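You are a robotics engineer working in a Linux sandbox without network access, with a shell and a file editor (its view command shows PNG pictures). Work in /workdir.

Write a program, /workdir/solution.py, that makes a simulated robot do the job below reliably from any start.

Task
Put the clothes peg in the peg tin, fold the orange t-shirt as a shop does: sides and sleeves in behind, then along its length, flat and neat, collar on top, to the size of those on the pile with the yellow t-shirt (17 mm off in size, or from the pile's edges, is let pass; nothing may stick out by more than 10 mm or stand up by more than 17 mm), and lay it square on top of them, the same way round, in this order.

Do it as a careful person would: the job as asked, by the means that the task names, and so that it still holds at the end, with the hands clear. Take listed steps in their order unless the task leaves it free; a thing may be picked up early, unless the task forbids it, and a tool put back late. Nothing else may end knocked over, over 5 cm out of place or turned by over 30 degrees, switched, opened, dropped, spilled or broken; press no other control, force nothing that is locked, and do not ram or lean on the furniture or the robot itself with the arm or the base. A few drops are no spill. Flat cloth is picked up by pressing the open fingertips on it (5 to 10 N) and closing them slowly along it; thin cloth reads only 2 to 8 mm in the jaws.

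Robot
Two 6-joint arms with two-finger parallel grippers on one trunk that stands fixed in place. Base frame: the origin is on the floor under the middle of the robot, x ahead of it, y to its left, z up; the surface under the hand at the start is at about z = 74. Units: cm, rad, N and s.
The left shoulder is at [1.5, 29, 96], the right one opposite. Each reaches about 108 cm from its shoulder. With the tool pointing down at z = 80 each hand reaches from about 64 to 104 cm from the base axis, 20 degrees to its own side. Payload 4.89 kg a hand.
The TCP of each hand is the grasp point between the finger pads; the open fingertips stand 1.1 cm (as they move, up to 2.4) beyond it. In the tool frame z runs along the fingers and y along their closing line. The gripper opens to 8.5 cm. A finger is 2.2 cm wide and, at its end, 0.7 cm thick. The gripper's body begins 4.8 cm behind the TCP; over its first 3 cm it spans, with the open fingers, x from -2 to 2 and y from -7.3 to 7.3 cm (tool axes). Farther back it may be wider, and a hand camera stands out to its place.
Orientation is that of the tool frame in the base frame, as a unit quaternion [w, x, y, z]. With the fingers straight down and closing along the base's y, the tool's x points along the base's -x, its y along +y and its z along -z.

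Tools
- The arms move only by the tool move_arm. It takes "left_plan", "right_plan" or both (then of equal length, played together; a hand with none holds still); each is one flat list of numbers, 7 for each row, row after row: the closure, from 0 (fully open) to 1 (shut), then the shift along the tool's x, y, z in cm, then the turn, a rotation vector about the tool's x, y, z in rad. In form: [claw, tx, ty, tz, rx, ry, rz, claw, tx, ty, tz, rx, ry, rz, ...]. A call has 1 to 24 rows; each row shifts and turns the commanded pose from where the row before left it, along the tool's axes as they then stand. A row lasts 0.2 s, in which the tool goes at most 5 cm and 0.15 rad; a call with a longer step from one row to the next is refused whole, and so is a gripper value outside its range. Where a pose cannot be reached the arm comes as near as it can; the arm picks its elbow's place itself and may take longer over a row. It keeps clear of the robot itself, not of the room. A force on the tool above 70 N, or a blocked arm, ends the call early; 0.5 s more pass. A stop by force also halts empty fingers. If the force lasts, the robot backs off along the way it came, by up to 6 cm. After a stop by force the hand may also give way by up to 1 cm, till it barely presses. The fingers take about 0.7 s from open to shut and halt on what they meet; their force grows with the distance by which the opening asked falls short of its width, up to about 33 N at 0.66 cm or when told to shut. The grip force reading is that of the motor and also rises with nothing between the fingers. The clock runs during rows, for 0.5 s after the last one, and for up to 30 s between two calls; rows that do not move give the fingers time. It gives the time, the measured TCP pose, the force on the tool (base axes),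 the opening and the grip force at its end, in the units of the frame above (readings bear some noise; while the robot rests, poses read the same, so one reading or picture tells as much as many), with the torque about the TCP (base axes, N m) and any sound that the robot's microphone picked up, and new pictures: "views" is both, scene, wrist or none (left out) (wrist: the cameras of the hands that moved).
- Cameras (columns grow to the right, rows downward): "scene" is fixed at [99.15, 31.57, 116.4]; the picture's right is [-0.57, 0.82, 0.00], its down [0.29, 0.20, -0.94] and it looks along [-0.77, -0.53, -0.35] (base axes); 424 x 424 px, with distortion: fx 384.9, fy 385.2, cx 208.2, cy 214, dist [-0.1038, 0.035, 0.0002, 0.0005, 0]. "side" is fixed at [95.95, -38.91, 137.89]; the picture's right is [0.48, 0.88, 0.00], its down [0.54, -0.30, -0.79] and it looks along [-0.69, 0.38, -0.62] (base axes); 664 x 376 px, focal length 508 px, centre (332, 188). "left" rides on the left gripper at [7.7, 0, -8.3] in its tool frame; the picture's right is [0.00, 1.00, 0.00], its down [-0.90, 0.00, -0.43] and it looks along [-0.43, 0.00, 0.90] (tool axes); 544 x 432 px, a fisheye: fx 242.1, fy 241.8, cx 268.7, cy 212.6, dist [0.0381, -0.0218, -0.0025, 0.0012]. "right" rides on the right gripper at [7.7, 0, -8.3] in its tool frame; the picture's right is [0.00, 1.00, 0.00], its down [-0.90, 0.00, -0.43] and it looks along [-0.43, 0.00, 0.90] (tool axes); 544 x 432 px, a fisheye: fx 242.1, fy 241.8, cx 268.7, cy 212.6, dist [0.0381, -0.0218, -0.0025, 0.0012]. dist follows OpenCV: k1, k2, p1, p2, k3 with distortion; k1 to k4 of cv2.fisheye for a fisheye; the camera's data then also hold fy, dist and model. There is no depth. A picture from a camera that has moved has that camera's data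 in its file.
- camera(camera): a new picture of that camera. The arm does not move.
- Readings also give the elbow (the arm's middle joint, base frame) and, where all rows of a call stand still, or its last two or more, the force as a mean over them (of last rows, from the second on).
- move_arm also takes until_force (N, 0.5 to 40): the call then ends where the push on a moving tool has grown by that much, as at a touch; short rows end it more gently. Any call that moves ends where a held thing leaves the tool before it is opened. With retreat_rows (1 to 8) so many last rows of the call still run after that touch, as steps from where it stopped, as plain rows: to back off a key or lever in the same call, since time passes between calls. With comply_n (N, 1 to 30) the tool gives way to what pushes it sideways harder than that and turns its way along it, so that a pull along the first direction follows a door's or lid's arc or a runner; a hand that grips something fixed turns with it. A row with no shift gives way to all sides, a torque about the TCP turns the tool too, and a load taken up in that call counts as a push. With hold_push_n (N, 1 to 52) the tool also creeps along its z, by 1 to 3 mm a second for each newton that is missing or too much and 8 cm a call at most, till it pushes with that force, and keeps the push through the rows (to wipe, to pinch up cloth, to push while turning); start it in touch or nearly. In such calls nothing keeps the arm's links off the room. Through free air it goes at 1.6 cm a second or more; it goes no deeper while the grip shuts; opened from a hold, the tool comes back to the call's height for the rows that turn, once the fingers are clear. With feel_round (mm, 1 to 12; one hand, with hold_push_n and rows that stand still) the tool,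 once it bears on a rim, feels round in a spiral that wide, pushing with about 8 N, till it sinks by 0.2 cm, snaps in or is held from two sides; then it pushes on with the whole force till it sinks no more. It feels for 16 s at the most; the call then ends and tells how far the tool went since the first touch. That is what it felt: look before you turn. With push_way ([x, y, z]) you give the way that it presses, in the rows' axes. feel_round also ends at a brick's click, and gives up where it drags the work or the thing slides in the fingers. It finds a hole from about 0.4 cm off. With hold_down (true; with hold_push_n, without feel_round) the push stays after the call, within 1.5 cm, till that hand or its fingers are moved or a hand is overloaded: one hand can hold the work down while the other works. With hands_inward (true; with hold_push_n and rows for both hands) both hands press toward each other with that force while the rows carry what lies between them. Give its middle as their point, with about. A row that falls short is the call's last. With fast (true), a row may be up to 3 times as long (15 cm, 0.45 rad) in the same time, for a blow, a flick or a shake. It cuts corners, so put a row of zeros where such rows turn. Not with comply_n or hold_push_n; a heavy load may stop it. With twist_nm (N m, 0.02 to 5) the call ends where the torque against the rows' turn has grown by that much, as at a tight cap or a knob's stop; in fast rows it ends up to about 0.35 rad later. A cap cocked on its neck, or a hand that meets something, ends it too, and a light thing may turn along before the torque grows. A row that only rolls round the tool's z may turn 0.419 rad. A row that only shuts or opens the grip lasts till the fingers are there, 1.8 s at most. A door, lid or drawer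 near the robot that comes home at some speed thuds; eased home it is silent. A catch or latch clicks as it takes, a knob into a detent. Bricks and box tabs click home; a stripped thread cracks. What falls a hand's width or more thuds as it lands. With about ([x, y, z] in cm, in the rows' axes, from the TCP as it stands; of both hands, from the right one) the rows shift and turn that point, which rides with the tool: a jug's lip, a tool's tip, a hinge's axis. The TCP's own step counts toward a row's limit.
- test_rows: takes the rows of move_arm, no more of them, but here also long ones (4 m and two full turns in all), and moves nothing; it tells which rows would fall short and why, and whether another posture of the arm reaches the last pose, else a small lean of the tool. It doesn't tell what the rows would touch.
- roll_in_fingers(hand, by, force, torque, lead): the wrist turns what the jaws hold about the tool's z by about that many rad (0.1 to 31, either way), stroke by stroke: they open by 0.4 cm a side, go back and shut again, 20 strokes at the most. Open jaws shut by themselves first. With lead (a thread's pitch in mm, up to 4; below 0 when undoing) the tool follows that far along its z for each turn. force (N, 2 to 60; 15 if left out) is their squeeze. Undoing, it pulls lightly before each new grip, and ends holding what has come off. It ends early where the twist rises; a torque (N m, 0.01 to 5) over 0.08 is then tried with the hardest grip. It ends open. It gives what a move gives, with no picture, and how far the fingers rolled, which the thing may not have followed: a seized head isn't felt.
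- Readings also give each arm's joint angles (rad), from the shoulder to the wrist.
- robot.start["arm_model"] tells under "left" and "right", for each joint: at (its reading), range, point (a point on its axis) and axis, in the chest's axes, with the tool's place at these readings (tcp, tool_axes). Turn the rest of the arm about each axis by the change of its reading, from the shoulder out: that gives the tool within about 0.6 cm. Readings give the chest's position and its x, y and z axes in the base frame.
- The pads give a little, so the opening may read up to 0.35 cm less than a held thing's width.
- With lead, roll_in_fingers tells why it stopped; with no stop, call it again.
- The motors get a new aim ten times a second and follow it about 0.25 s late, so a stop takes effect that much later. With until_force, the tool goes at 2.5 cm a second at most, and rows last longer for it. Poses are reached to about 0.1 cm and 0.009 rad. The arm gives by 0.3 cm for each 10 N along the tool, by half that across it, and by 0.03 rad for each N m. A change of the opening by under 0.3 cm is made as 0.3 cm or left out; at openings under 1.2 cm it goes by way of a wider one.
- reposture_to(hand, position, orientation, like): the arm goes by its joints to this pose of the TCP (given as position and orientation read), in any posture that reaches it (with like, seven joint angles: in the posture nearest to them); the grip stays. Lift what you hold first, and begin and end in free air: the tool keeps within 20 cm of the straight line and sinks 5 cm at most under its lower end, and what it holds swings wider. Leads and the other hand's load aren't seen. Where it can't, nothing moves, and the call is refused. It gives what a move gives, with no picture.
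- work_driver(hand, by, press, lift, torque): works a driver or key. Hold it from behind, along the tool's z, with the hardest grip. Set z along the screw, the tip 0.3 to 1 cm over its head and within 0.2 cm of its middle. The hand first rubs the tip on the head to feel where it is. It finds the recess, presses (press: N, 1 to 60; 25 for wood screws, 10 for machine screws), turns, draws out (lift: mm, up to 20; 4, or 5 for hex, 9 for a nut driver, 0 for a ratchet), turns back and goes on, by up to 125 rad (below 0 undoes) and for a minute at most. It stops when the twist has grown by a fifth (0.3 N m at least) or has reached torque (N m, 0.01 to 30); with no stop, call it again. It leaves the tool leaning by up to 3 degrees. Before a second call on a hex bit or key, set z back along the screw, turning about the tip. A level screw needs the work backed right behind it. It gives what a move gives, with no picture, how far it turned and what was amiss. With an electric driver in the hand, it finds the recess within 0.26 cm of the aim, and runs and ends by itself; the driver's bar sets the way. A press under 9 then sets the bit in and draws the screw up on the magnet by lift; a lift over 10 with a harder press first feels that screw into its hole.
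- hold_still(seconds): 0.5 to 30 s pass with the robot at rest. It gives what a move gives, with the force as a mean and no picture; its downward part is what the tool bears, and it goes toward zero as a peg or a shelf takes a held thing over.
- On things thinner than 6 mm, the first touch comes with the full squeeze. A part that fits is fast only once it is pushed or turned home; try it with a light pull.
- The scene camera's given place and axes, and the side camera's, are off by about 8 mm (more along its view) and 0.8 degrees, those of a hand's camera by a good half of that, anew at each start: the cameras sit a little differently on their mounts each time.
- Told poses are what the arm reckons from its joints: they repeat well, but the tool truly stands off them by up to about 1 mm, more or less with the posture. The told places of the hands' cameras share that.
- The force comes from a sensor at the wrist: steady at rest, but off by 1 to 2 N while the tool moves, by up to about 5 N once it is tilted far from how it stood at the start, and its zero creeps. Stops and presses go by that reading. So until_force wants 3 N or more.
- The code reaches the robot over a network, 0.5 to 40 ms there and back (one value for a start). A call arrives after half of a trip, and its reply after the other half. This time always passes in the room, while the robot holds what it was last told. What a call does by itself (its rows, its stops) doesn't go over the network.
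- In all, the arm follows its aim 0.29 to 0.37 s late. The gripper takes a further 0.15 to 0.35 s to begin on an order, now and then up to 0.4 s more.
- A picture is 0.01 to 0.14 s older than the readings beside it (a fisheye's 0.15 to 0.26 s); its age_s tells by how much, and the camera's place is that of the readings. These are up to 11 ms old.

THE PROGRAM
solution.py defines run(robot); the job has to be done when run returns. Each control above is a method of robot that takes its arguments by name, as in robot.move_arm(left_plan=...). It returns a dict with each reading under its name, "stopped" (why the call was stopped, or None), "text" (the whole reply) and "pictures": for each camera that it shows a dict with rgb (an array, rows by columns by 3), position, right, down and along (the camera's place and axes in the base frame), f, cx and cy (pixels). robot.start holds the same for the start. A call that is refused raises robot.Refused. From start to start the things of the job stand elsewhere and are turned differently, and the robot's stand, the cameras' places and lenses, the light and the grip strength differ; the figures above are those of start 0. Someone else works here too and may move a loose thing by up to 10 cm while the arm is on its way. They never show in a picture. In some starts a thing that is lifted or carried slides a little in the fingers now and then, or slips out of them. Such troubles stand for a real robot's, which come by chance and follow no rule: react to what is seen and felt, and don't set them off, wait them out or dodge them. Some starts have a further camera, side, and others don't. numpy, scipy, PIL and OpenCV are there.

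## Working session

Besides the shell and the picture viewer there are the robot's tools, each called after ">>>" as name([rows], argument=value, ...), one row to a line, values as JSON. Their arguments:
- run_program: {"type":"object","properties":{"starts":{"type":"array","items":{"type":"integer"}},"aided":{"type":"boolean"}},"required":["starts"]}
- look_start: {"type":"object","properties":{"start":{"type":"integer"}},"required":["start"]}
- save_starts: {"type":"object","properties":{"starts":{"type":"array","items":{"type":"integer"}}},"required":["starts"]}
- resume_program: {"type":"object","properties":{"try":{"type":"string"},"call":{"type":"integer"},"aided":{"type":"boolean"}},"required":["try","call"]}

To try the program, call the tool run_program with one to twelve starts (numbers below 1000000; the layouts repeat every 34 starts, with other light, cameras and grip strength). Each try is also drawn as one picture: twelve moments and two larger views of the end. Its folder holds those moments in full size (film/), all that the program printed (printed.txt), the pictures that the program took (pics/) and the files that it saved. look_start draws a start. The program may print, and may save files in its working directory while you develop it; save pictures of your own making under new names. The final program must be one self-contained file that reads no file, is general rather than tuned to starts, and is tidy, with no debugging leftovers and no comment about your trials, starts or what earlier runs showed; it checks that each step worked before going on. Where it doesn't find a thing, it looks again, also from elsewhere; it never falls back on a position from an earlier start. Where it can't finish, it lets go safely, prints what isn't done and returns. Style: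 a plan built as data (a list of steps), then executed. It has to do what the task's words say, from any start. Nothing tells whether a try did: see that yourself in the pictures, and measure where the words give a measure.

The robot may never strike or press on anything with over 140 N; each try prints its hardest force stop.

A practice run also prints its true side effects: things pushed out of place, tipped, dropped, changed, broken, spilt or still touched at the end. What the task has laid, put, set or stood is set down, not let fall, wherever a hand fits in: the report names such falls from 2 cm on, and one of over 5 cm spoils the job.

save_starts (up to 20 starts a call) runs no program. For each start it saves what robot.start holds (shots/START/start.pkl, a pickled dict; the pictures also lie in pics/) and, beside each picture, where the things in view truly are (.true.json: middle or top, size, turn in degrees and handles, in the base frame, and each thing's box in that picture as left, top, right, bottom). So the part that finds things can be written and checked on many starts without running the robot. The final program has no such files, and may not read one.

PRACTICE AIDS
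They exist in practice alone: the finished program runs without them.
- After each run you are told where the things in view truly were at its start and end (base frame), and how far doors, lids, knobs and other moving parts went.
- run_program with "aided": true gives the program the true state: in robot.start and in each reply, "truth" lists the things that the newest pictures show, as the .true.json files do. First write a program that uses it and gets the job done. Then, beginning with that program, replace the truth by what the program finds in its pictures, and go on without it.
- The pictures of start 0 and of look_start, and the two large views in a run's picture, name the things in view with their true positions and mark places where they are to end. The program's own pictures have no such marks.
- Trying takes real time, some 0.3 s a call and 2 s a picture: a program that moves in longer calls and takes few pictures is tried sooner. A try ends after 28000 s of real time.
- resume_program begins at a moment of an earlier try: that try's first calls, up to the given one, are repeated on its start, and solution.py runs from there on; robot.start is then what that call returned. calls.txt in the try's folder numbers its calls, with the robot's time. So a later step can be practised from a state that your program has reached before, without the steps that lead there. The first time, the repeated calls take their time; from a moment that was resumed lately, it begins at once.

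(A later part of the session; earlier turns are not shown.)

View /workdir/dev/m.jpg

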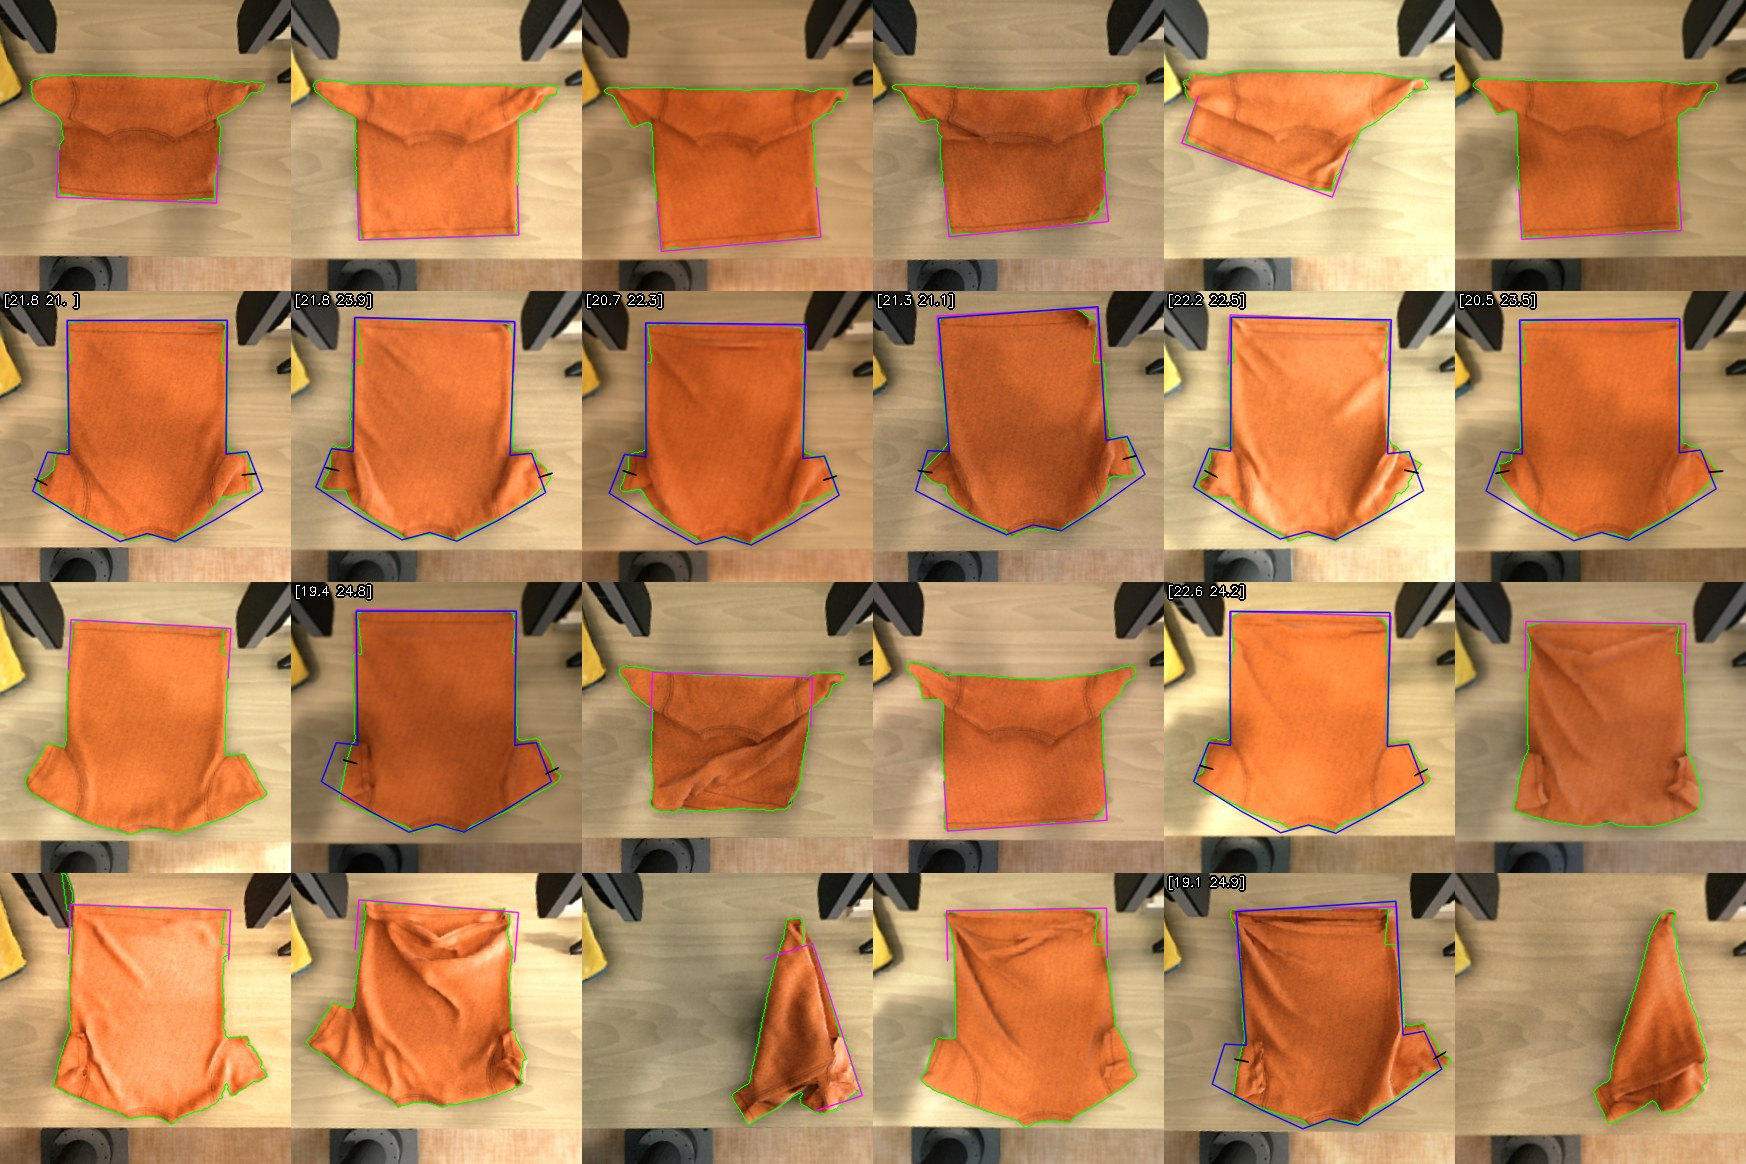

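```bash
cd /workdir; ls; wc -l src/*.py; cat src/a_arms.py src/b_pictures.py
```

```text
__pycache__
dev
pics
runs
shots
solution.py
src
start0
  224 src/a_arms.py
  169 src/b_pictures.py
  186 src/c_finding.py
   99 src/d_handling.py
  102 src/e_table.py
  332 src/f_steps.py
 1112 total
"""Puts the clothes peg in its tin, folds the orange t-shirt as a shop does and lays it on the pile.

Lengths are in cm and in the base frame; angles are in degrees unless said otherwise.
"""
import itertools
from collections import namedtuple

import cv2
import numpy as np
from scipy import ndimage, optimize
from scipy.spatial.transform import Rotation

TABLE = 74.0
UP = np.array([0.0, 0.0, 1.0])


class Trouble(Exception):
    """A step did not work out."""


# ---------------------------------------------------------------- geometry

def norm(v):
    return np.linalg.norm(v, axis=-1)


def unit(v):
    return np.asarray(v, float) / (norm(v) + 1e-12)


def heading(degrees):
    return np.array([np.cos(np.radians(degrees)), np.sin(np.radians(degrees))])


def bearing(v):
    return np.degrees(np.arctan2(v[1], v[0]))


def across(v):
    """The level vector turned a quarter to the left."""
    return np.array([-v[1], v[0]])


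def wrap(degrees):
    return (degrees + 180.0) % 360.0 - 180.0


def at(xy, z):
    return np.array([xy[0], xy[1], z], float)


def turned(rotvec):
    return cv2.Rodrigues(np.asarray(rotvec, float))[0]


def spaced(corners, step):
    """Points along a line through the corners, about a step apart."""
    corners = np.asarray(corners, float)
    return np.vstack([np.linspace(a, b, max(1, round(norm(b - a) / step)), endpoint=False)
                      for a, b in zip(corners, corners[1:])] + [corners[-1:]])


def mirrored(half):
    """The whole of an outline from its left half."""
    half = np.asarray(half, float)
    return np.vstack([half, half[::-1] * (1, -1)])


class Frame:
    """A place and a direction on the table; its coordinates run ahead and to the left."""

    def __init__(self, origin, angle):
        self.origin, self.angle = np.asarray(origin, float), wrap(angle)
        self.ahead = heading(angle)
        self.left = across(self.ahead)

    def world(self, local):
        return self.origin + np.asarray(local, float) @ [self.ahead, self.left]

    def local(self, xy):
        return (np.asarray(xy, float) - self.origin) @ np.transpose([self.ahead, self.left])

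    def moved(self, ahead, left=0.0, turn=0.0):
        return Frame(self.world((ahead, left)), self.angle + turn)


# ---------------------------------------------------------------- the arms

HANDS = ("left", "right")
SIDE = {"left": 1, "right": -1}
OTHER = {"left": "right", "right": "left"}
SHOULDER = {"left": np.array([6.0, 42.0, 96.0]), "right": np.array([6.0, -42.0, 96.0])}
UPPER_ARM, FOREARM, WRIST_OFFSET, WRIST_LINK, HAND_LENGTH = 42.5, 39.2, 13.4, 10.0, 24.2
FINGER_TIP = 2.4                          # how far the nearly shut fingertips stand beyond the TCP
CAMERA = np.array([7.7, 0.0, -10.7])      # from the fingertips, in the tool's axes
FULL_OPENING = 8.5
ROW_SHIFT, ROW_TURN, ROWS_PER_CALL = 4.8, 0.145, 24


def pointing_down(yaw):
    """Tool axes with the fingers down; at yaw 0 they close along y and the camera is on the robot's side."""
    return turned(np.radians(yaw) * UP) @ np.diag([-1.0, 1.0, -1.0])


def leaned(axes, degrees, toward):
    """The tool's axes with the fingers swung toward a level direction."""
    return turned(np.radians(degrees) * np.array([toward[1], -toward[0], 0.0])) @ axes


def yaw_of(axes):
    """The yaw that the tool has once it is stood upright."""
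    slant = norm(axes[:2, 2])
    upright = leaned(axes, -np.degrees(np.arctan2(slant, -axes[2, 2])), unit(axes[:2, 2]))
    return bearing(-upright[:2, 0])


def outward_of(hand, xy):
    return unit(xy[:2] - SHOULDER[hand][:2])


def posture(hand, tip, axes):
    """Spare reach, wrist roll and the wrist's distance from the shoulder's axis for a fingertip pose."""
    wrist = tip - (HAND_LENGTH + FINGER_TIP) * axes[:, 2] - SHOULDER[hand]
    radius = norm(wrist[:2])
    out = heading(bearing(wrist) + SIDE[hand] * np.degrees(np.arcsin(min(1.0, WRIST_OFFSET / radius))))
    link = unit(np.cross(axes[:, 2], at(across(out), 0)))
    inner = wrist - WRIST_LINK * link
    spare = UPPER_ARM + FOREARM - np.hypot(inner[:2] @ out, inner[2])
    return spare, bearing((-link @ axes[:, 0], -link @ axes[:, 1])), radius


def reachable(hand, tip, axes):
    """The pose with the tool leaned as little as it takes to keep the arm from stretching or cramping."""
    for lean in range(0, 76, 2):
        for tried in (leaned(axes, way * lean, outward_of(hand, tip)) for way in (1, -1)):
            spare, _, radius = posture(hand, tip, tried)
            if spare >= 1.8 and radius >= 33:
                return tip, tried
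    raise Trouble(f"the {hand} hand does not reach {np.round(tip)}")


class Arms:
    """Moves the fingertips of one or both hands through points of the base frame."""

    def __init__(self, robot):
        self.robot = robot
        self.reading = robot.start
        self.aim = {hand: self.measured(hand) for hand in HANDS}
        self.opening = {hand: self.width(hand) if self.width(hand) > 1.4 else 0.0 for hand in HANDS}

    def measured(self, hand):
        w, x, y, z = self.reading[hand + "_orientation"]
        axes = Rotation.from_quat([x, y, z, w]).as_matrix()
        return np.array(self.reading[hand + "_position"]) + FINGER_TIP * axes[:, 2], axes

    def tip(self, hand):
        return self.aim[hand][0]

    def axes(self, hand):
        return self.aim[hand][1]

    def width(self, hand):
        return self.reading[hand + "_gripper_width"]

    def force(self, hand):
        return np.array(self.reading.get(hand + "_mean force", self.reading[hand + "_force"]))

    def move(self, paths, step=ROW_SHIFT, rest=0, **options):
        """Plays, for each hand, a list of (tip, axes, opening); what is None or left out stays as it is."""
        states = {hand: [(*self.aim[hand], self.opening[hand])] for hand in paths}
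        for points in zip(*paths.values()):
            legs = {}
            for hand, point in zip(paths, points):
                start = states[hand][-1]
                goal = [old if new is None else new for old, new in zip(start, (*point, None, None, None))]
                legs[hand] = (start, goal, Rotation.from_matrix(start[1].T @ goal[1]).as_rotvec())
            count = int(np.ceil(max(max((norm(b[0] - a[0]) + FINGER_TIP * norm(turn[:2])) / step, norm(turn) / ROW_TURN, 1)
                                    for a, b, turn in legs.values())))
            for hand, (a, b, turn) in legs.items():
                states[hand] += [(a[0] + s * (b[0] - a[0]), a[1] @ turned(s * turn), a[2] + s * (b[2] - a[2]))
                                 for s in np.arange(1, count + 1) / count]
        self.play({hand: chain + chain[-1:] * rest for hand, chain in states.items()}, **options)

    def play(self, states, **options):
        for first in range(0, len(next(iter(states.values()))) - 1, ROWS_PER_CALL):
            parts = {hand: chain[first:first + ROWS_PER_CALL + 1] for hand, chain in states.items()}
            plans = {hand + "_plan": [float(v) for a, b in zip(part, part[1:]) for v in self.row(a, b)]
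                     for hand, part in parts.items()}
            try:
                self.reading = self.robot.move_arm(**plans, **options)
            except self.robot.Refused as refusal:
                raise Trouble(f"a move was refused: {refusal}")
            for hand, part in parts.items():
                self.aim[hand], self.opening[hand] = part[-1][:2], part[-1][2]
            short = "out of reach" in self.reading["text"]
            if short or self.reading["stopped"]:
                self.aim.update({hand: self.measured(hand) for hand in states})
                if short or "until_force" not in options:
                    raise Trouble(f"a move ended early: {self.reading['stopped'] or 'out of reach'}")
                return

    @staticmethod
    def row(a, b):
        shift = (b[0] - FINGER_TIP * b[1][:, 2]) - (a[0] - FINGER_TIP * a[1][:, 2])
        closure = np.clip(1 - b[2] / FULL_OPENING, 0, 1)
        return [closure, *(a[1].T @ shift), *Rotation.from_matrix(a[1].T @ b[1]).as_rotvec()]

    def travel(self, goals, **options):
        """Takes hands through free air to (tip, axes, opening), rolling the way that their wrists allow."""
        paths = {}
        for hand, (tip, axes, *opening) in goals.items():
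            here, there = self.aim[hand], (tip, axes)
            roll = posture(hand, *there)[1] - posture(hand, *here)[1]
            turn = wrap(yaw_of(axes) - yaw_of(here[1]))
            turn += 360 * round((roll - turn) / 360)
            middle = (here[0] + tip) / 2
            middle[2] = max(middle[2], min(max(here[0][2], tip[2]), TABLE + 17))
            slant = (here[1][:2, 2] + axes[:2, 2]) / 2
            halfway = leaned(pointing_down(yaw_of(here[1]) + turn / 2), np.degrees(np.arcsin(norm(slant))), unit(slant))
            paths[hand] = [(*reachable(hand, middle, halfway), *opening), there]
        self.move(paths, **options)

    def picture(self, hand):
        return self.robot.camera(camera=hand)["pictures"][hand]


# ---------------------------------------------------------------- pictures

class Grid:
    """A square patch of the table as an image: rows run along x, columns along y."""

    def __init__(self, centre, radius, per_cm):
        self.origin = np.asarray(centre, float)[:2] - radius
        self.per_cm = per_cm
        self.size = int(2 * radius * per_cm) + 1
        self.places = self.xy(np.moveaxis(np.indices((self.size, self.size)), 0, -1))

    def xy(self, cells):
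        return self.origin + np.asarray(cells, float) / self.per_cm

    def sample(self, image, xy, outside=0.0):
        cells = (np.reshape(xy, (-1, 2)) - self.origin).T * self.per_cm
        return ndimage.map_coordinates(image, cells, output=float, order=1, cval=outside).reshape(np.shape(xy)[:-1])

    def morphed(self, mask, operation, cm):
        side = 2 * int(round(cm * self.per_cm)) + 1
        return cv2.morphologyEx(mask.astype(np.uint8), operation, cv2.getStructuringElement(cv2.MORPH_ELLIPSE, (side, side))) > 0

    def opened(self, mask, cm):
        return self.morphed(mask, cv2.MORPH_OPEN, cm)

    def grown(self, mask, cm):
        return self.morphed(mask, cv2.MORPH_DILATE, cm)

    def depth(self, mask):
        """The distance to the mask's outline, above zero inside it."""
        return (ndimage.distance_transform_edt(mask) - ndimage.distance_transform_edt(~mask) + 0.5 - mask) / self.per_cm

    def area(self, mask):
        return mask.sum() / self.per_cm ** 2

    def blobs(self, mask, least):
        """The connected parts of at least so many square cm, with their holes filled."""
        labels, _ = ndimage.label(mask)
        sizes = np.bincount(labels.ravel())[1:]
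        return [ndimage.binary_fill_holes(labels == i + 1) for i in np.flatnonzero(sizes >= least * self.per_cm ** 2)]

    def outline(self, mask):
        """The mask's outline, anticlockwise."""
        contours, _ = cv2.findContours(mask.astype(np.uint8), cv2.RETR_EXTERNAL, cv2.CHAIN_APPROX_NONE)
        return self.xy(max(contours, key=len)[:, 0, ::-1])


class View:
    """A picture of a hand camera, with the error of its mount (shift and turn, in its own axes) taken out."""

    def __init__(self, picture, mount, fingers_open=True):
        self.picture, self.fingers_open = picture, fingers_open
        told = np.array([picture["right"], picture["down"], picture["along"]], float).T
        self.position = np.array(picture["position"]) + told @ mount[:3]
        self.axes = told @ turned(mount[3:])

    def plan(self, grid, z):
        """The picture as seen from straight above on the level z, and where neither lens rim nor gripper hides it."""
        p, k = self.picture, self.picture["dist"]
        x, y, depth = np.moveaxis((np.insert(grid.places, 2, z, 2) - self.position) @ self.axes, -1, 0)
        radius = np.hypot(x, y) + 1e-9
        angle = np.minimum(np.arctan2(radius, depth), 1.5)
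        scale = angle * np.polyval([k[3], k[2], k[1], k[0], 1.0], angle ** 2) / radius
        right, down = np.float32(p["f"] * x * scale), np.float32(p["fy"] * y * scale)
        image = cv2.remap(p["rgb"], right + np.float32(p["cx"]), down + np.float32(p["cy"]), cv2.INTER_LINEAR)
        fingers = (down > 28) & (np.abs(right) > 73) if self.fingers_open else down > 15
        return image, (np.hypot(right, down) < 262) & (down > 2 - p["cy"]) & (down < 135) & ~fingers

    def onto(self, points, z):
        """Where the rays through points meet the level z."""
        rays = points - self.position
        return self.position[:2] + rays[..., :2] * (z - self.position[2]) / rays[..., 2:]


def grain_matches(grid, first, second):
    """Spots of the table's grain in two plans: where each shows them, and how sharply in each direction."""
    (a, a_valid), (b, b_valid) = first, second
    half, search = int(3.5 * grid.per_cm), int(2.2 * grid.per_cm)
    rim = half + search
    usable = ndimage.minimum_filter(a_valid & b_valid, 2 * half + 1)
    for r, c in itertools.product(range(rim, grid.size - rim, half), repeat=2):
        if not usable[r, c]:
            continue
        score = cv2.matchTemplate(b[r - rim:r + rim + 1, c - rim:c + rim + 1],
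                                  a[r - half:r + half + 1, c - half:c + half + 1], cv2.TM_CCOEFF_NORMED)
        i, j = np.unravel_index(score.argmax(), score.shape)
        if score[i, j] < 0.55 or min(i, j) == 0 or max(i, j) == 2 * search:
            continue
        s = score[i - 1:i + 2, j - 1:j + 2].astype(float)
        twist = (s[0, 2] + s[2, 0] - s[0, 0] - s[2, 2]) / 4
        bend = np.array([[2 * s[1, 1] - s[0, 1] - s[2, 1], twist], [twist, 2 * s[1, 1] - s[1, 0] - s[1, 2]]])
        if np.linalg.eigvalsh(bend)[0] > 0.002:
            fine = np.linalg.solve(bend, [s[2, 1] - s[0, 1], s[1, 2] - s[1, 0]]) / 2
            yield grid.xy((r, c)), grid.xy(fine + (r + i - search, c + j - search)), np.linalg.cholesky(bend).T


def calibrated_mounts(pictures, centre):
    """The errors of both hand cameras' mounts that make their (hand, picture) of the table agree."""
    grid = Grid(centre, 38, 4)
    views, plans = [View(picture, np.zeros(6)) for _, picture in pictures], []
    for view in views:
        image, valid = view.plan(grid, TABLE)
        grey = np.log(image.astype(np.float32).mean(2) + 8)
        detail = cv2.GaussianBlur(grey, (0, 0), 0.8) - cv2.GaussianBlur(grey, (0, 0), 4)
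        steep = norm(grid.places - view.position[:2]) < 1.1 * (view.position[2] - TABLE)
        plans.append((np.clip(detail, -0.05, 0.05), valid & steep))
    pairs = []
    for pair in itertools.combinations(range(len(views)), 2):
        found = [np.array(part) for part in zip(*grain_matches(grid, plans[pair[0]], plans[pair[1]]))]
        if found:
            rays = [(np.insert(xy, 2, TABLE, 1) - views[k].position) @ views[k].axes for k, xy in zip(pair, found)]
            pairs.append((pair, rays, found[2]))

    def misfit(values):
        mounts = dict(zip(HANDS, values.reshape(2, 6)))
        trial = [View(picture, mounts[hand]) for hand, picture in pictures]
        parts = [0.02 * values / np.tile([0.5, 0.5, 0.5, 0.01, 0.01, 0.01], 2)]
        for pair, rays, weight in pairs:
            a, b = (trial[k].onto(trial[k].position + ray @ trial[k].axes.T, TABLE) for k, ray in zip(pair, rays))
            parts.append(np.einsum("nij,nj->ni", weight, a - b).ravel())
        return np.concatenate(parts)

    values = np.zeros(12)
    for scale in (0.2, 0.06, 0.02):
        values = optimize.least_squares(misfit, values, loss="cauchy", f_scale=scale, x_scale="jac", max_nfev=25).x
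    return dict(zip(HANDS, values.reshape(2, 6)))


def tints(image):
    """Redness, yellowness and brightness, on a logarithmic scale."""
    red, green, blue = np.moveaxis(np.log(cv2.GaussianBlur(image.astype(np.float32), (0, 0), 0.7) + 6), -1, 0)
    return np.stack([red - green, green - blue, green], -1)


class Colours:
    """How the colours of a view's plan differ from those of the bare table, whose front edge is given."""

    def __init__(self, view, edge, grid, z):
        wide = Grid(view.position, 32, 1)
        image, valid = view.plan(wide, TABLE)
        tint = tints(image)[valid & (edge.local(wide.places)[..., 0] > 1)]
        wood = tint[(np.abs(tint[:, :2] - (0.13, 0.33)) < (0.23, 0.33)).all(1) & (tint[:, 2] > 3.8)]
        image, self.valid = view.plan(grid, z)
        reference = np.median(wood, 0) if len(wood) > 50 else (0.15, 0.3, 5.0)
        self.red, self.yellow, self.light = np.moveaxis(tints(image) - reference, -1, 0)
        self.orange = np.minimum(self.red - 0.5 * self.yellow, self.red + 0.05)
        self.on_table = edge.local(grid.places)[..., 0] > 0.3
        self.view, self.grid, self.z = view, grid, z

    def cloth(self):
        """All that is orange, even where glare pales it; its blurred rim counts from half of the strength nearby."""
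        faint = self.valid & (self.orange > np.where(self.on_table, 0.065, 0.2))
        nearby = ndimage.maximum_filter(self.orange, int(1.6 * self.grid.per_cm))
        rim = self.grid.grown(self.grid.opened(~faint, 0.6), 0.5)
        return self.grid.opened(faint & ~(rim & (self.orange < 0.45 * nearby)), 0.2)

    def yellow_cloth(self):
        return self.valid & (self.yellow > 0.38) & (self.orange < -0.1)

    def green(self):
        return self.valid & (self.red < -0.33) & (self.yellow > -0.45) & (self.yellow > 0.6 * self.red)

    def blue(self):
        return self.valid & (self.red < -0.25) & (self.yellow < -0.3)

    def bare(self):
        return (self.red > -0.22) & (self.yellow < 0.42) & (self.light > -1.35) & (self.orange < 0.17)
```

```bash
cd /workdir; cat src/c_finding.py src/d_handling.py
```

```text
# ---------------------------------------------------------------- finding things

# The flat shirt: ahead from the middle of its neck toward the hem, and to the left.
SHIRT_LENGTH, BODY_HALF = 42.6, 16.0
NECK_POINT, SHOULDER_POINT, CUFF_TOP, CUFF_BOTTOM, ARMPIT = np.array(
    [(-1.6, 5.5), (2.7, 13.5), (8.5, 23.0), (16.3, 20.0), (15.8, 15.7)])
SHIRT_OUTLINE = mirrored([(0, 0), NECK_POINT, SHOULDER_POINT, CUFF_TOP, CUFF_BOTTOM, ARMPIT, (SHIRT_LENGTH, BODY_HALF)])
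# A folded shirt: ahead from its middle toward the collar, and to the left, in halves of its length and width.
FOLDED_OUTLINE = mirrored([(0.88, 0), (0.91, 0.35), (1.0, 0.57), (0.87, 0.68), (0.8, 1.0), (-0.9, 0.95), (-0.98, 0.85), (-1.0, 0)])

Pile = namedtuple("Pile", "frame length width top")


class Shape:
    """The orange shirt's silhouette on the table."""

    def __init__(self, grid, mask, face_up=False):
        self.grid, self.mask, self.face_up = grid, mask, face_up
        self.depths = grid.depth(mask)
        self.outline = grid.outline(mask)
        self.centre = grid.places[mask].mean(0)
        self.area = grid.area(mask)

    def depth(self, xy):
        return self.grid.sample(self.depths, xy, -10.0)

    def edge(self, start, direction):
        """The last of the cloth along a ray."""
        points = start + np.arange(0, 30, 0.1)[:, None] * direction
        inside = np.flatnonzero(self.depth(points) > 0)
        if not len(inside):
            raise Trouble("the shirt does not lie where it should")
        return points[inside[-1]]

    def fitted(self, frame, model):
        """The frame, moved so that points given in it lie on the outline, and how far inside each then is."""
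        def misfit(change):
            return self.depth(frame.moved(*change).world(model))

        change = np.zeros(3)
        for scale in (2.0, 0.4):
            change = optimize.least_squares(misfit, change, loss="cauchy", f_scale=scale, x_scale=(1, 1, 3)).x
        return frame.moved(*change), misfit(change)


def find_shirt(colours, near):
    """The orange thing nearest to a place, or None."""
    grid = colours.grid
    blobs = [blob for blob in grid.blobs(colours.cloth(), 70) if np.percentile(colours.orange[blob], 80) > 0.15]
    if not blobs:
        return None
    mask = min(blobs, key=lambda blob: np.percentile(norm(grid.places[blob] - near), 20))
    return Shape(grid, mask, grid.area(mask & colours.blue()) > 2.5)


def find_edge(views, shirt):
    """The table's front edge: a frame on it whose ahead points into the table."""
    grid = Grid(shirt - (18, 0), 36, 4)
    steps = []
    for view in views:
        image, valid = view.plan(grid, TABLE)
        step = ndimage.gaussian_filter(tints(image) * (3, 2, 1), (1.2, 2, 0), order=(1, 0, 0))
        steps.append(np.where(ndimage.minimum_filter(valid, 7), np.minimum(norm(step), 0.06), np.nan))
    steps = np.ma.masked_invalid(steps)
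    agreed = steps.sum(0).filled(0) / np.maximum(steps.count(0), 4)
    line = spaced([(0, -30), (0, 30)], 0.5)
    frames = [Frame(shirt, angle).moved(-back) for angle in np.arange(-12, 12.1, 1) for back in np.arange(5, 50, 0.25)]
    strengths = np.percentile(grid.sample(agreed, np.array([frame.world(line) for frame in frames])), 35, axis=1)
    backs = np.array([frame.local(shirt)[0] for frame in frames])
    nearest = backs[strengths > 0.6 * strengths.max()].min()
    return frames[np.argmax(strengths * (backs < nearest + 2.5))]


def find_tin(colours):
    """The middle of the green tin, or None."""
    for blob in colours.grid.blobs(colours.green(), 25):
        middle, sides, _ = cv2.minAreaRect(np.float32(colours.grid.places[blob]))
        if 8.5 < min(sides) and max(sides) < 18:
            return np.array(middle)
    return None


def find_peg(plans):
    """A frame on the peg, ahead along it, or None: a short bar that all plans show yellower than the table round it."""
    grid = plans[0].grid
    layers = []
    for colours in plans:
        other = grid.grown(grid.opened(colours.cloth() | colours.yellow_cloth(), 1.3), 0.5)
        usable = colours.valid & colours.on_table & ~other
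        layers.append(np.where(usable, np.clip(colours.yellow, 0, 0.35) * (np.abs(colours.orange) < 0.16), np.nan))
    tan = np.ma.masked_invalid(layers).mean(0).filled(0).astype(np.float32)
    patch = Grid((0, 0), 6, grid.per_cm)
    best, peg = 0.075, None
    for angle in range(-90, 90, 5):
        along, aside = np.moveaxis(np.abs(Frame((0, 0), angle).local(patch.places)), -1, 0)
        bar = (along < 3.8) & (aside < 0.9)
        ring = (along < 5.2) & (aside < 2.4) & ~bar
        score = cv2.filter2D(tan, -1, np.float32(bar / bar.sum() - 1.3 * ring / ring.sum()))
        if score.max() > best:
            best, peg = score.max(), Frame(grid.places[np.unravel_index(score.argmax(), score.shape)], angle)
    return peg


def find_pile(plans, known=None):
    """The yellow shirt on its pile, ahead toward its collar, or None; a known pile gives its size and height."""
    sights, guess = [], None
    for colours in plans:
        grid = colours.grid
        mask = max(grid.blobs(colours.yellow_cloth(), 40), key=np.sum, default=None)
        if mask is None:
            continue
        hidden = grid.grown(~colours.valid | grid.opened(colours.cloth(), 1.8), 0.8)
        outline = grid.outline(mask)[::3]
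        sights.append((colours.view, np.insert(outline[grid.sample(hidden, outline, 1) < 0.5], 2, colours.z, 1)))
        if guess is None or grid.area(mask) > guess[0]:
            guess = grid.area(mask), grid.places[mask].mean(0)
    if sum(len(points) for _, points in sights) < 40:
        return None
    model = Grid((0, 0), 20, 10)
    usual = np.array([21.9, 18.0, TABLE + 4.2] if known is None else known[1:])
    inside = np.zeros((model.size, model.size), np.uint8)
    cv2.fillPoly(inside, [np.int32(np.round((FOLDED_OUTLINE * usual[:2] / 2 - model.origin) * model.per_cm))[:, ::-1]], 1)
    depths = model.depth(inside > 0)

    def misfit(values):
        points = np.vstack([view.onto(seen, values[5] - 0.8) for view, seen in sights])
        local = Frame(values[:2], values[2]).local(points) * usual[:2] / values[3:5]
        return np.append(model.sample(depths, local, -8.0), (values[3:] - usual) * (0.3 if known is None else 30))

    starts = [(*guess[1], angle) for angle in range(0, 360, 45)]
    if known is not None:
        starts = [(*known.frame.origin, known.frame.angle), (*guess[1], known.frame.angle)]
    fit = min((optimize.least_squares(misfit, (*start, *usual), loss="soft_l1", f_scale=0.2, x_scale=(1, 1, 5, 1, 1, 1))
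               for start in starts), key=lambda fit: fit.cost)
    if np.median(np.abs(fit.fun)) > 0.4:
        return None
    return Pile(Frame(fit.x[:2], fit.x[2]), *fit.x[3:])


def find_hem(shape):
    """A frame on the middle of the hem, ahead out of the shirt, or None: a straight end between two square corners."""
    model = spaced([(-10, BODY_HALF), (0, BODY_HALF), (0, -BODY_HALF), (-10, -BODY_HALF)], 1.0)
    corners = cv2.approxPolyDP(np.float32(shape.outline), 1.2, True)[:, 0]
    best, hem = 0.55, None
    for a, b in zip(corners, np.roll(corners, -1, 0)):
        if norm(b - a) > 12:
            side = Frame((a + b) / 2, bearing(b - a) - 90)
            spare = abs(BODY_HALF - norm(b - a) / 2)
            for shift in (0, spare, -spare):
                frame, misfit = shape.fitted(side.moved(0, shift), model)
                close = np.exp(-(misfit / 2.0) ** 2)
                score = min(close[:8].mean(), close[-8:].mean()) * close[8:-8].mean()
                if score > best:
                    best, hem = score, frame
    return hem


def find_flat_shirt(shape):
    """The frame of the shirt if it lies open from hem to neck, else None."""
    hem = find_hem(shape)
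    if hem is None:
        return None
    body = spaced([(22, BODY_HALF), (SHIRT_LENGTH, BODY_HALF), (SHIRT_LENGTH, -BODY_HALF), (22, -BODY_HALF)], 2.0)
    neck = spaced(mirrored([(0, 0), NECK_POINT, (NECK_POINT + SHOULDER_POINT) / 2])[[2, 1, 0, 4, 3]], 0.7)
    frame, misfit = shape.fitted(hem.moved(-SHIRT_LENGTH), np.vstack([body, neck]))
    if np.percentile(np.abs(misfit), 85) > 1.0 or shape.depth(frame.world(spaced([(5, 11), (5, -11)], 2))).min() < 0:
        return None
    return frame


def straightened(shape, frame, stations):
    """The frame, moved onto the middle line of a folded shirt, whose sides are taken at stations along it."""
    for _ in range(2):
        middles = [np.mean([frame.local(shape.edge(frame.world((s, 0)), way * frame.left))[1] for way in (1, -1)])
                   for s in stations]
        slope, offset = np.polyfit(stations, middles, 1)
        frame = frame.moved(0, offset, np.degrees(np.arctan(slope)))
    return frame


def half_widths(shape, frame, stations):
    """How far the cloth reaches to the left and to the right at stations along a frame."""
    return np.array([[way * frame.local(shape.edge(frame.world((s, 0)), way * frame.left))[1] for way in (1, -1)]
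                     for s in stations])


# ---------------------------------------------------------------- handling cloth

HELD = 0.1   # the least opening that tells of cloth in the jaws

# One fingertip stands on the cloth at the anchor; the other comes from outward of it and sweeps the cloth's end up to it.
Bite = namedtuple("Bite", "anchor outward axes")


def bite(hand, anchor, outward, yaw=None, inward=(0.0, 0.0)):
    """The easiest way to pinch with level fingertips that close as nearly along outward as the arm's reach lets them.

    It prefers the given yaw, and the fingers point toward inward by at least that slant, to leave room for the other hand."""
    options = []
    for swerve, flip, lean in itertools.product(range(-48, 49, 8), (90, -90), range(-32, 61, 4)):
        turn = bearing(outward) + flip + swerve
        axes = leaned(pointing_down(turn), lean, heading(turn))
        if axes[:2, 2] @ unit(inward) < norm(inward):
            continue
        spare, roll, radius = posture(hand, at(anchor + outward, TABLE + 3.5), axes)
        if spare >= 1.8 and abs(roll) < 155 and radius > 30:
            away = 0 if yaw is None else abs(wrap(turn - yaw))
            options.append((abs(lean) + 1.5 * abs(swerve) + 0.1 * abs(roll) + 0.3 * away, axes))
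    if not options:
        raise Trouble(f"the {hand} hand cannot pinch at {np.round(anchor)}")
    return Bite(anchor, outward, min(options, key=lambda option: option[0])[1])


def pinch(arms, bites, opening, thickness=0.2, push=4.5):
    """Presses the open fingertips on the cloth, closes them along it and checks that they hold it."""
    spots, sweeps = {}, {}
    for hand, (anchor, outward, axes) in bites.items():
        sweeps[hand] = axes[:2, 1] * np.sign(axes[:2, 1] @ outward)
        slant = norm(axes[:2, 2])
        spots[hand] = at(anchor + sweeps[hand] * opening / 2 + unit(axes[:2, 2]) * min(0.8, 3 * slant),
                         TABLE + thickness + 1.1 * slant)
    arms.travel({hand: (*reachable(hand, spots[hand] + 8 * UP, bites[hand].axes), opening) for hand in bites})
    arms.move({hand: [(spots[hand] + 3.5 * UP, bites[hand].axes)] for hand in bites}, rest=1)
    unloaded = {hand: arms.force(hand)[2] for hand in bites}
    arms.move({hand: [(spots[hand] - 0.1 * UP,)] for hand in bites}, step=0.5, until_force=6)
    for _ in range(16):
        felt = {hand: arms.force(hand)[2] - unloaded[hand] for hand in bites}
        if all(abs(force - push) < 1.8 for force in felt.values()):
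            break
        arms.move({hand: [(arms.tip(hand) + UP * (-0.25 if force < 1 else min((force - push) / 28, 0.5)),)]
                   for hand, force in felt.items()}, rest=1)
    rise = 0.02 * opening + 0.006 * opening ** 2   # the fingertips reach farther as they close
    widths = [*np.linspace(opening, 1.3, max(2, round(opening / 0.8)))[1:], 0.0]
    arms.move({hand: [(arms.tip(hand) + (1 - width / opening) * at(-sweeps[hand] * (opening - 0.3) / 2, rise), None, width)
                      for width in widths] for hand in bites}, rest=3)
    check_held(arms, bites)


def check_held(arms, hands):
    for hand in hands:
        if arms.width(hand) < HELD:
            raise Trouble(f"the {hand} hand does not hold the cloth")


def let_go(arms, brushes, opening=2.6):
    """Opens the fingers and takes them away, first by a brush that lays the pinched end of the cloth down."""
    starts = {hand: arms.tip(hand) + UP * abs(arms.axes(hand)[2, 1]) * opening / 2 for hand in brushes}
    arms.move({hand: [(starts[hand], None, opening)] for hand in brushes})
    arms.move({hand: [reachable(hand, starts[hand] + brush + rise * UP, arms.axes(hand)) for rise in (0, 7)]
               for hand, brush in brushes.items()}, step=3)


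class Span:
    """Both hands as they hold the cloth: the two ends of a level bar, which is moved by a frame on its middle."""

    def __init__(self, arms, inward=0):
        left, right = (arms.tip(hand)[:2] for hand in HANDS)
        self.arms, self.inward = arms, inward
        self.frame = Frame((left + right) / 2, bearing(left - right) - 90)
        self.half = norm(left - right) / 2
        self.yaws = {hand: yaw_of(arms.axes(hand)) - self.frame.angle for hand in HANDS}

    def pose(self, hand, frame, z):
        axes = leaned(pointing_down(self.yaws[hand] + frame.angle), self.inward, -SIDE[hand] * frame.left)
        return reachable(hand, at(frame.world((0, SIDE[hand] * self.half)), z), axes)

    def move(self, stations, **options):
        """Goes through a list of (frame, height)."""
        self.arms.move({hand: [self.pose(hand, *station) for station in stations] for hand in HANDS}, **options)
        self.frame, self.z = stations[-1]
        check_held(self.arms, HANDS)

    def tauten(self, most, pull=1.2):
        """Takes the hands apart till the cloth between them pulls, or to a half spacing of most."""
        def tension():
            self.move([(self.frame, self.z)], rest=2)
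            return (self.arms.force("right") - self.arms.force("left"))[:2] @ self.frame.left / 2

        slack = tension()
        while self.half < most:
            self.half += 0.3
            if tension() - slack > pull:
                break
```

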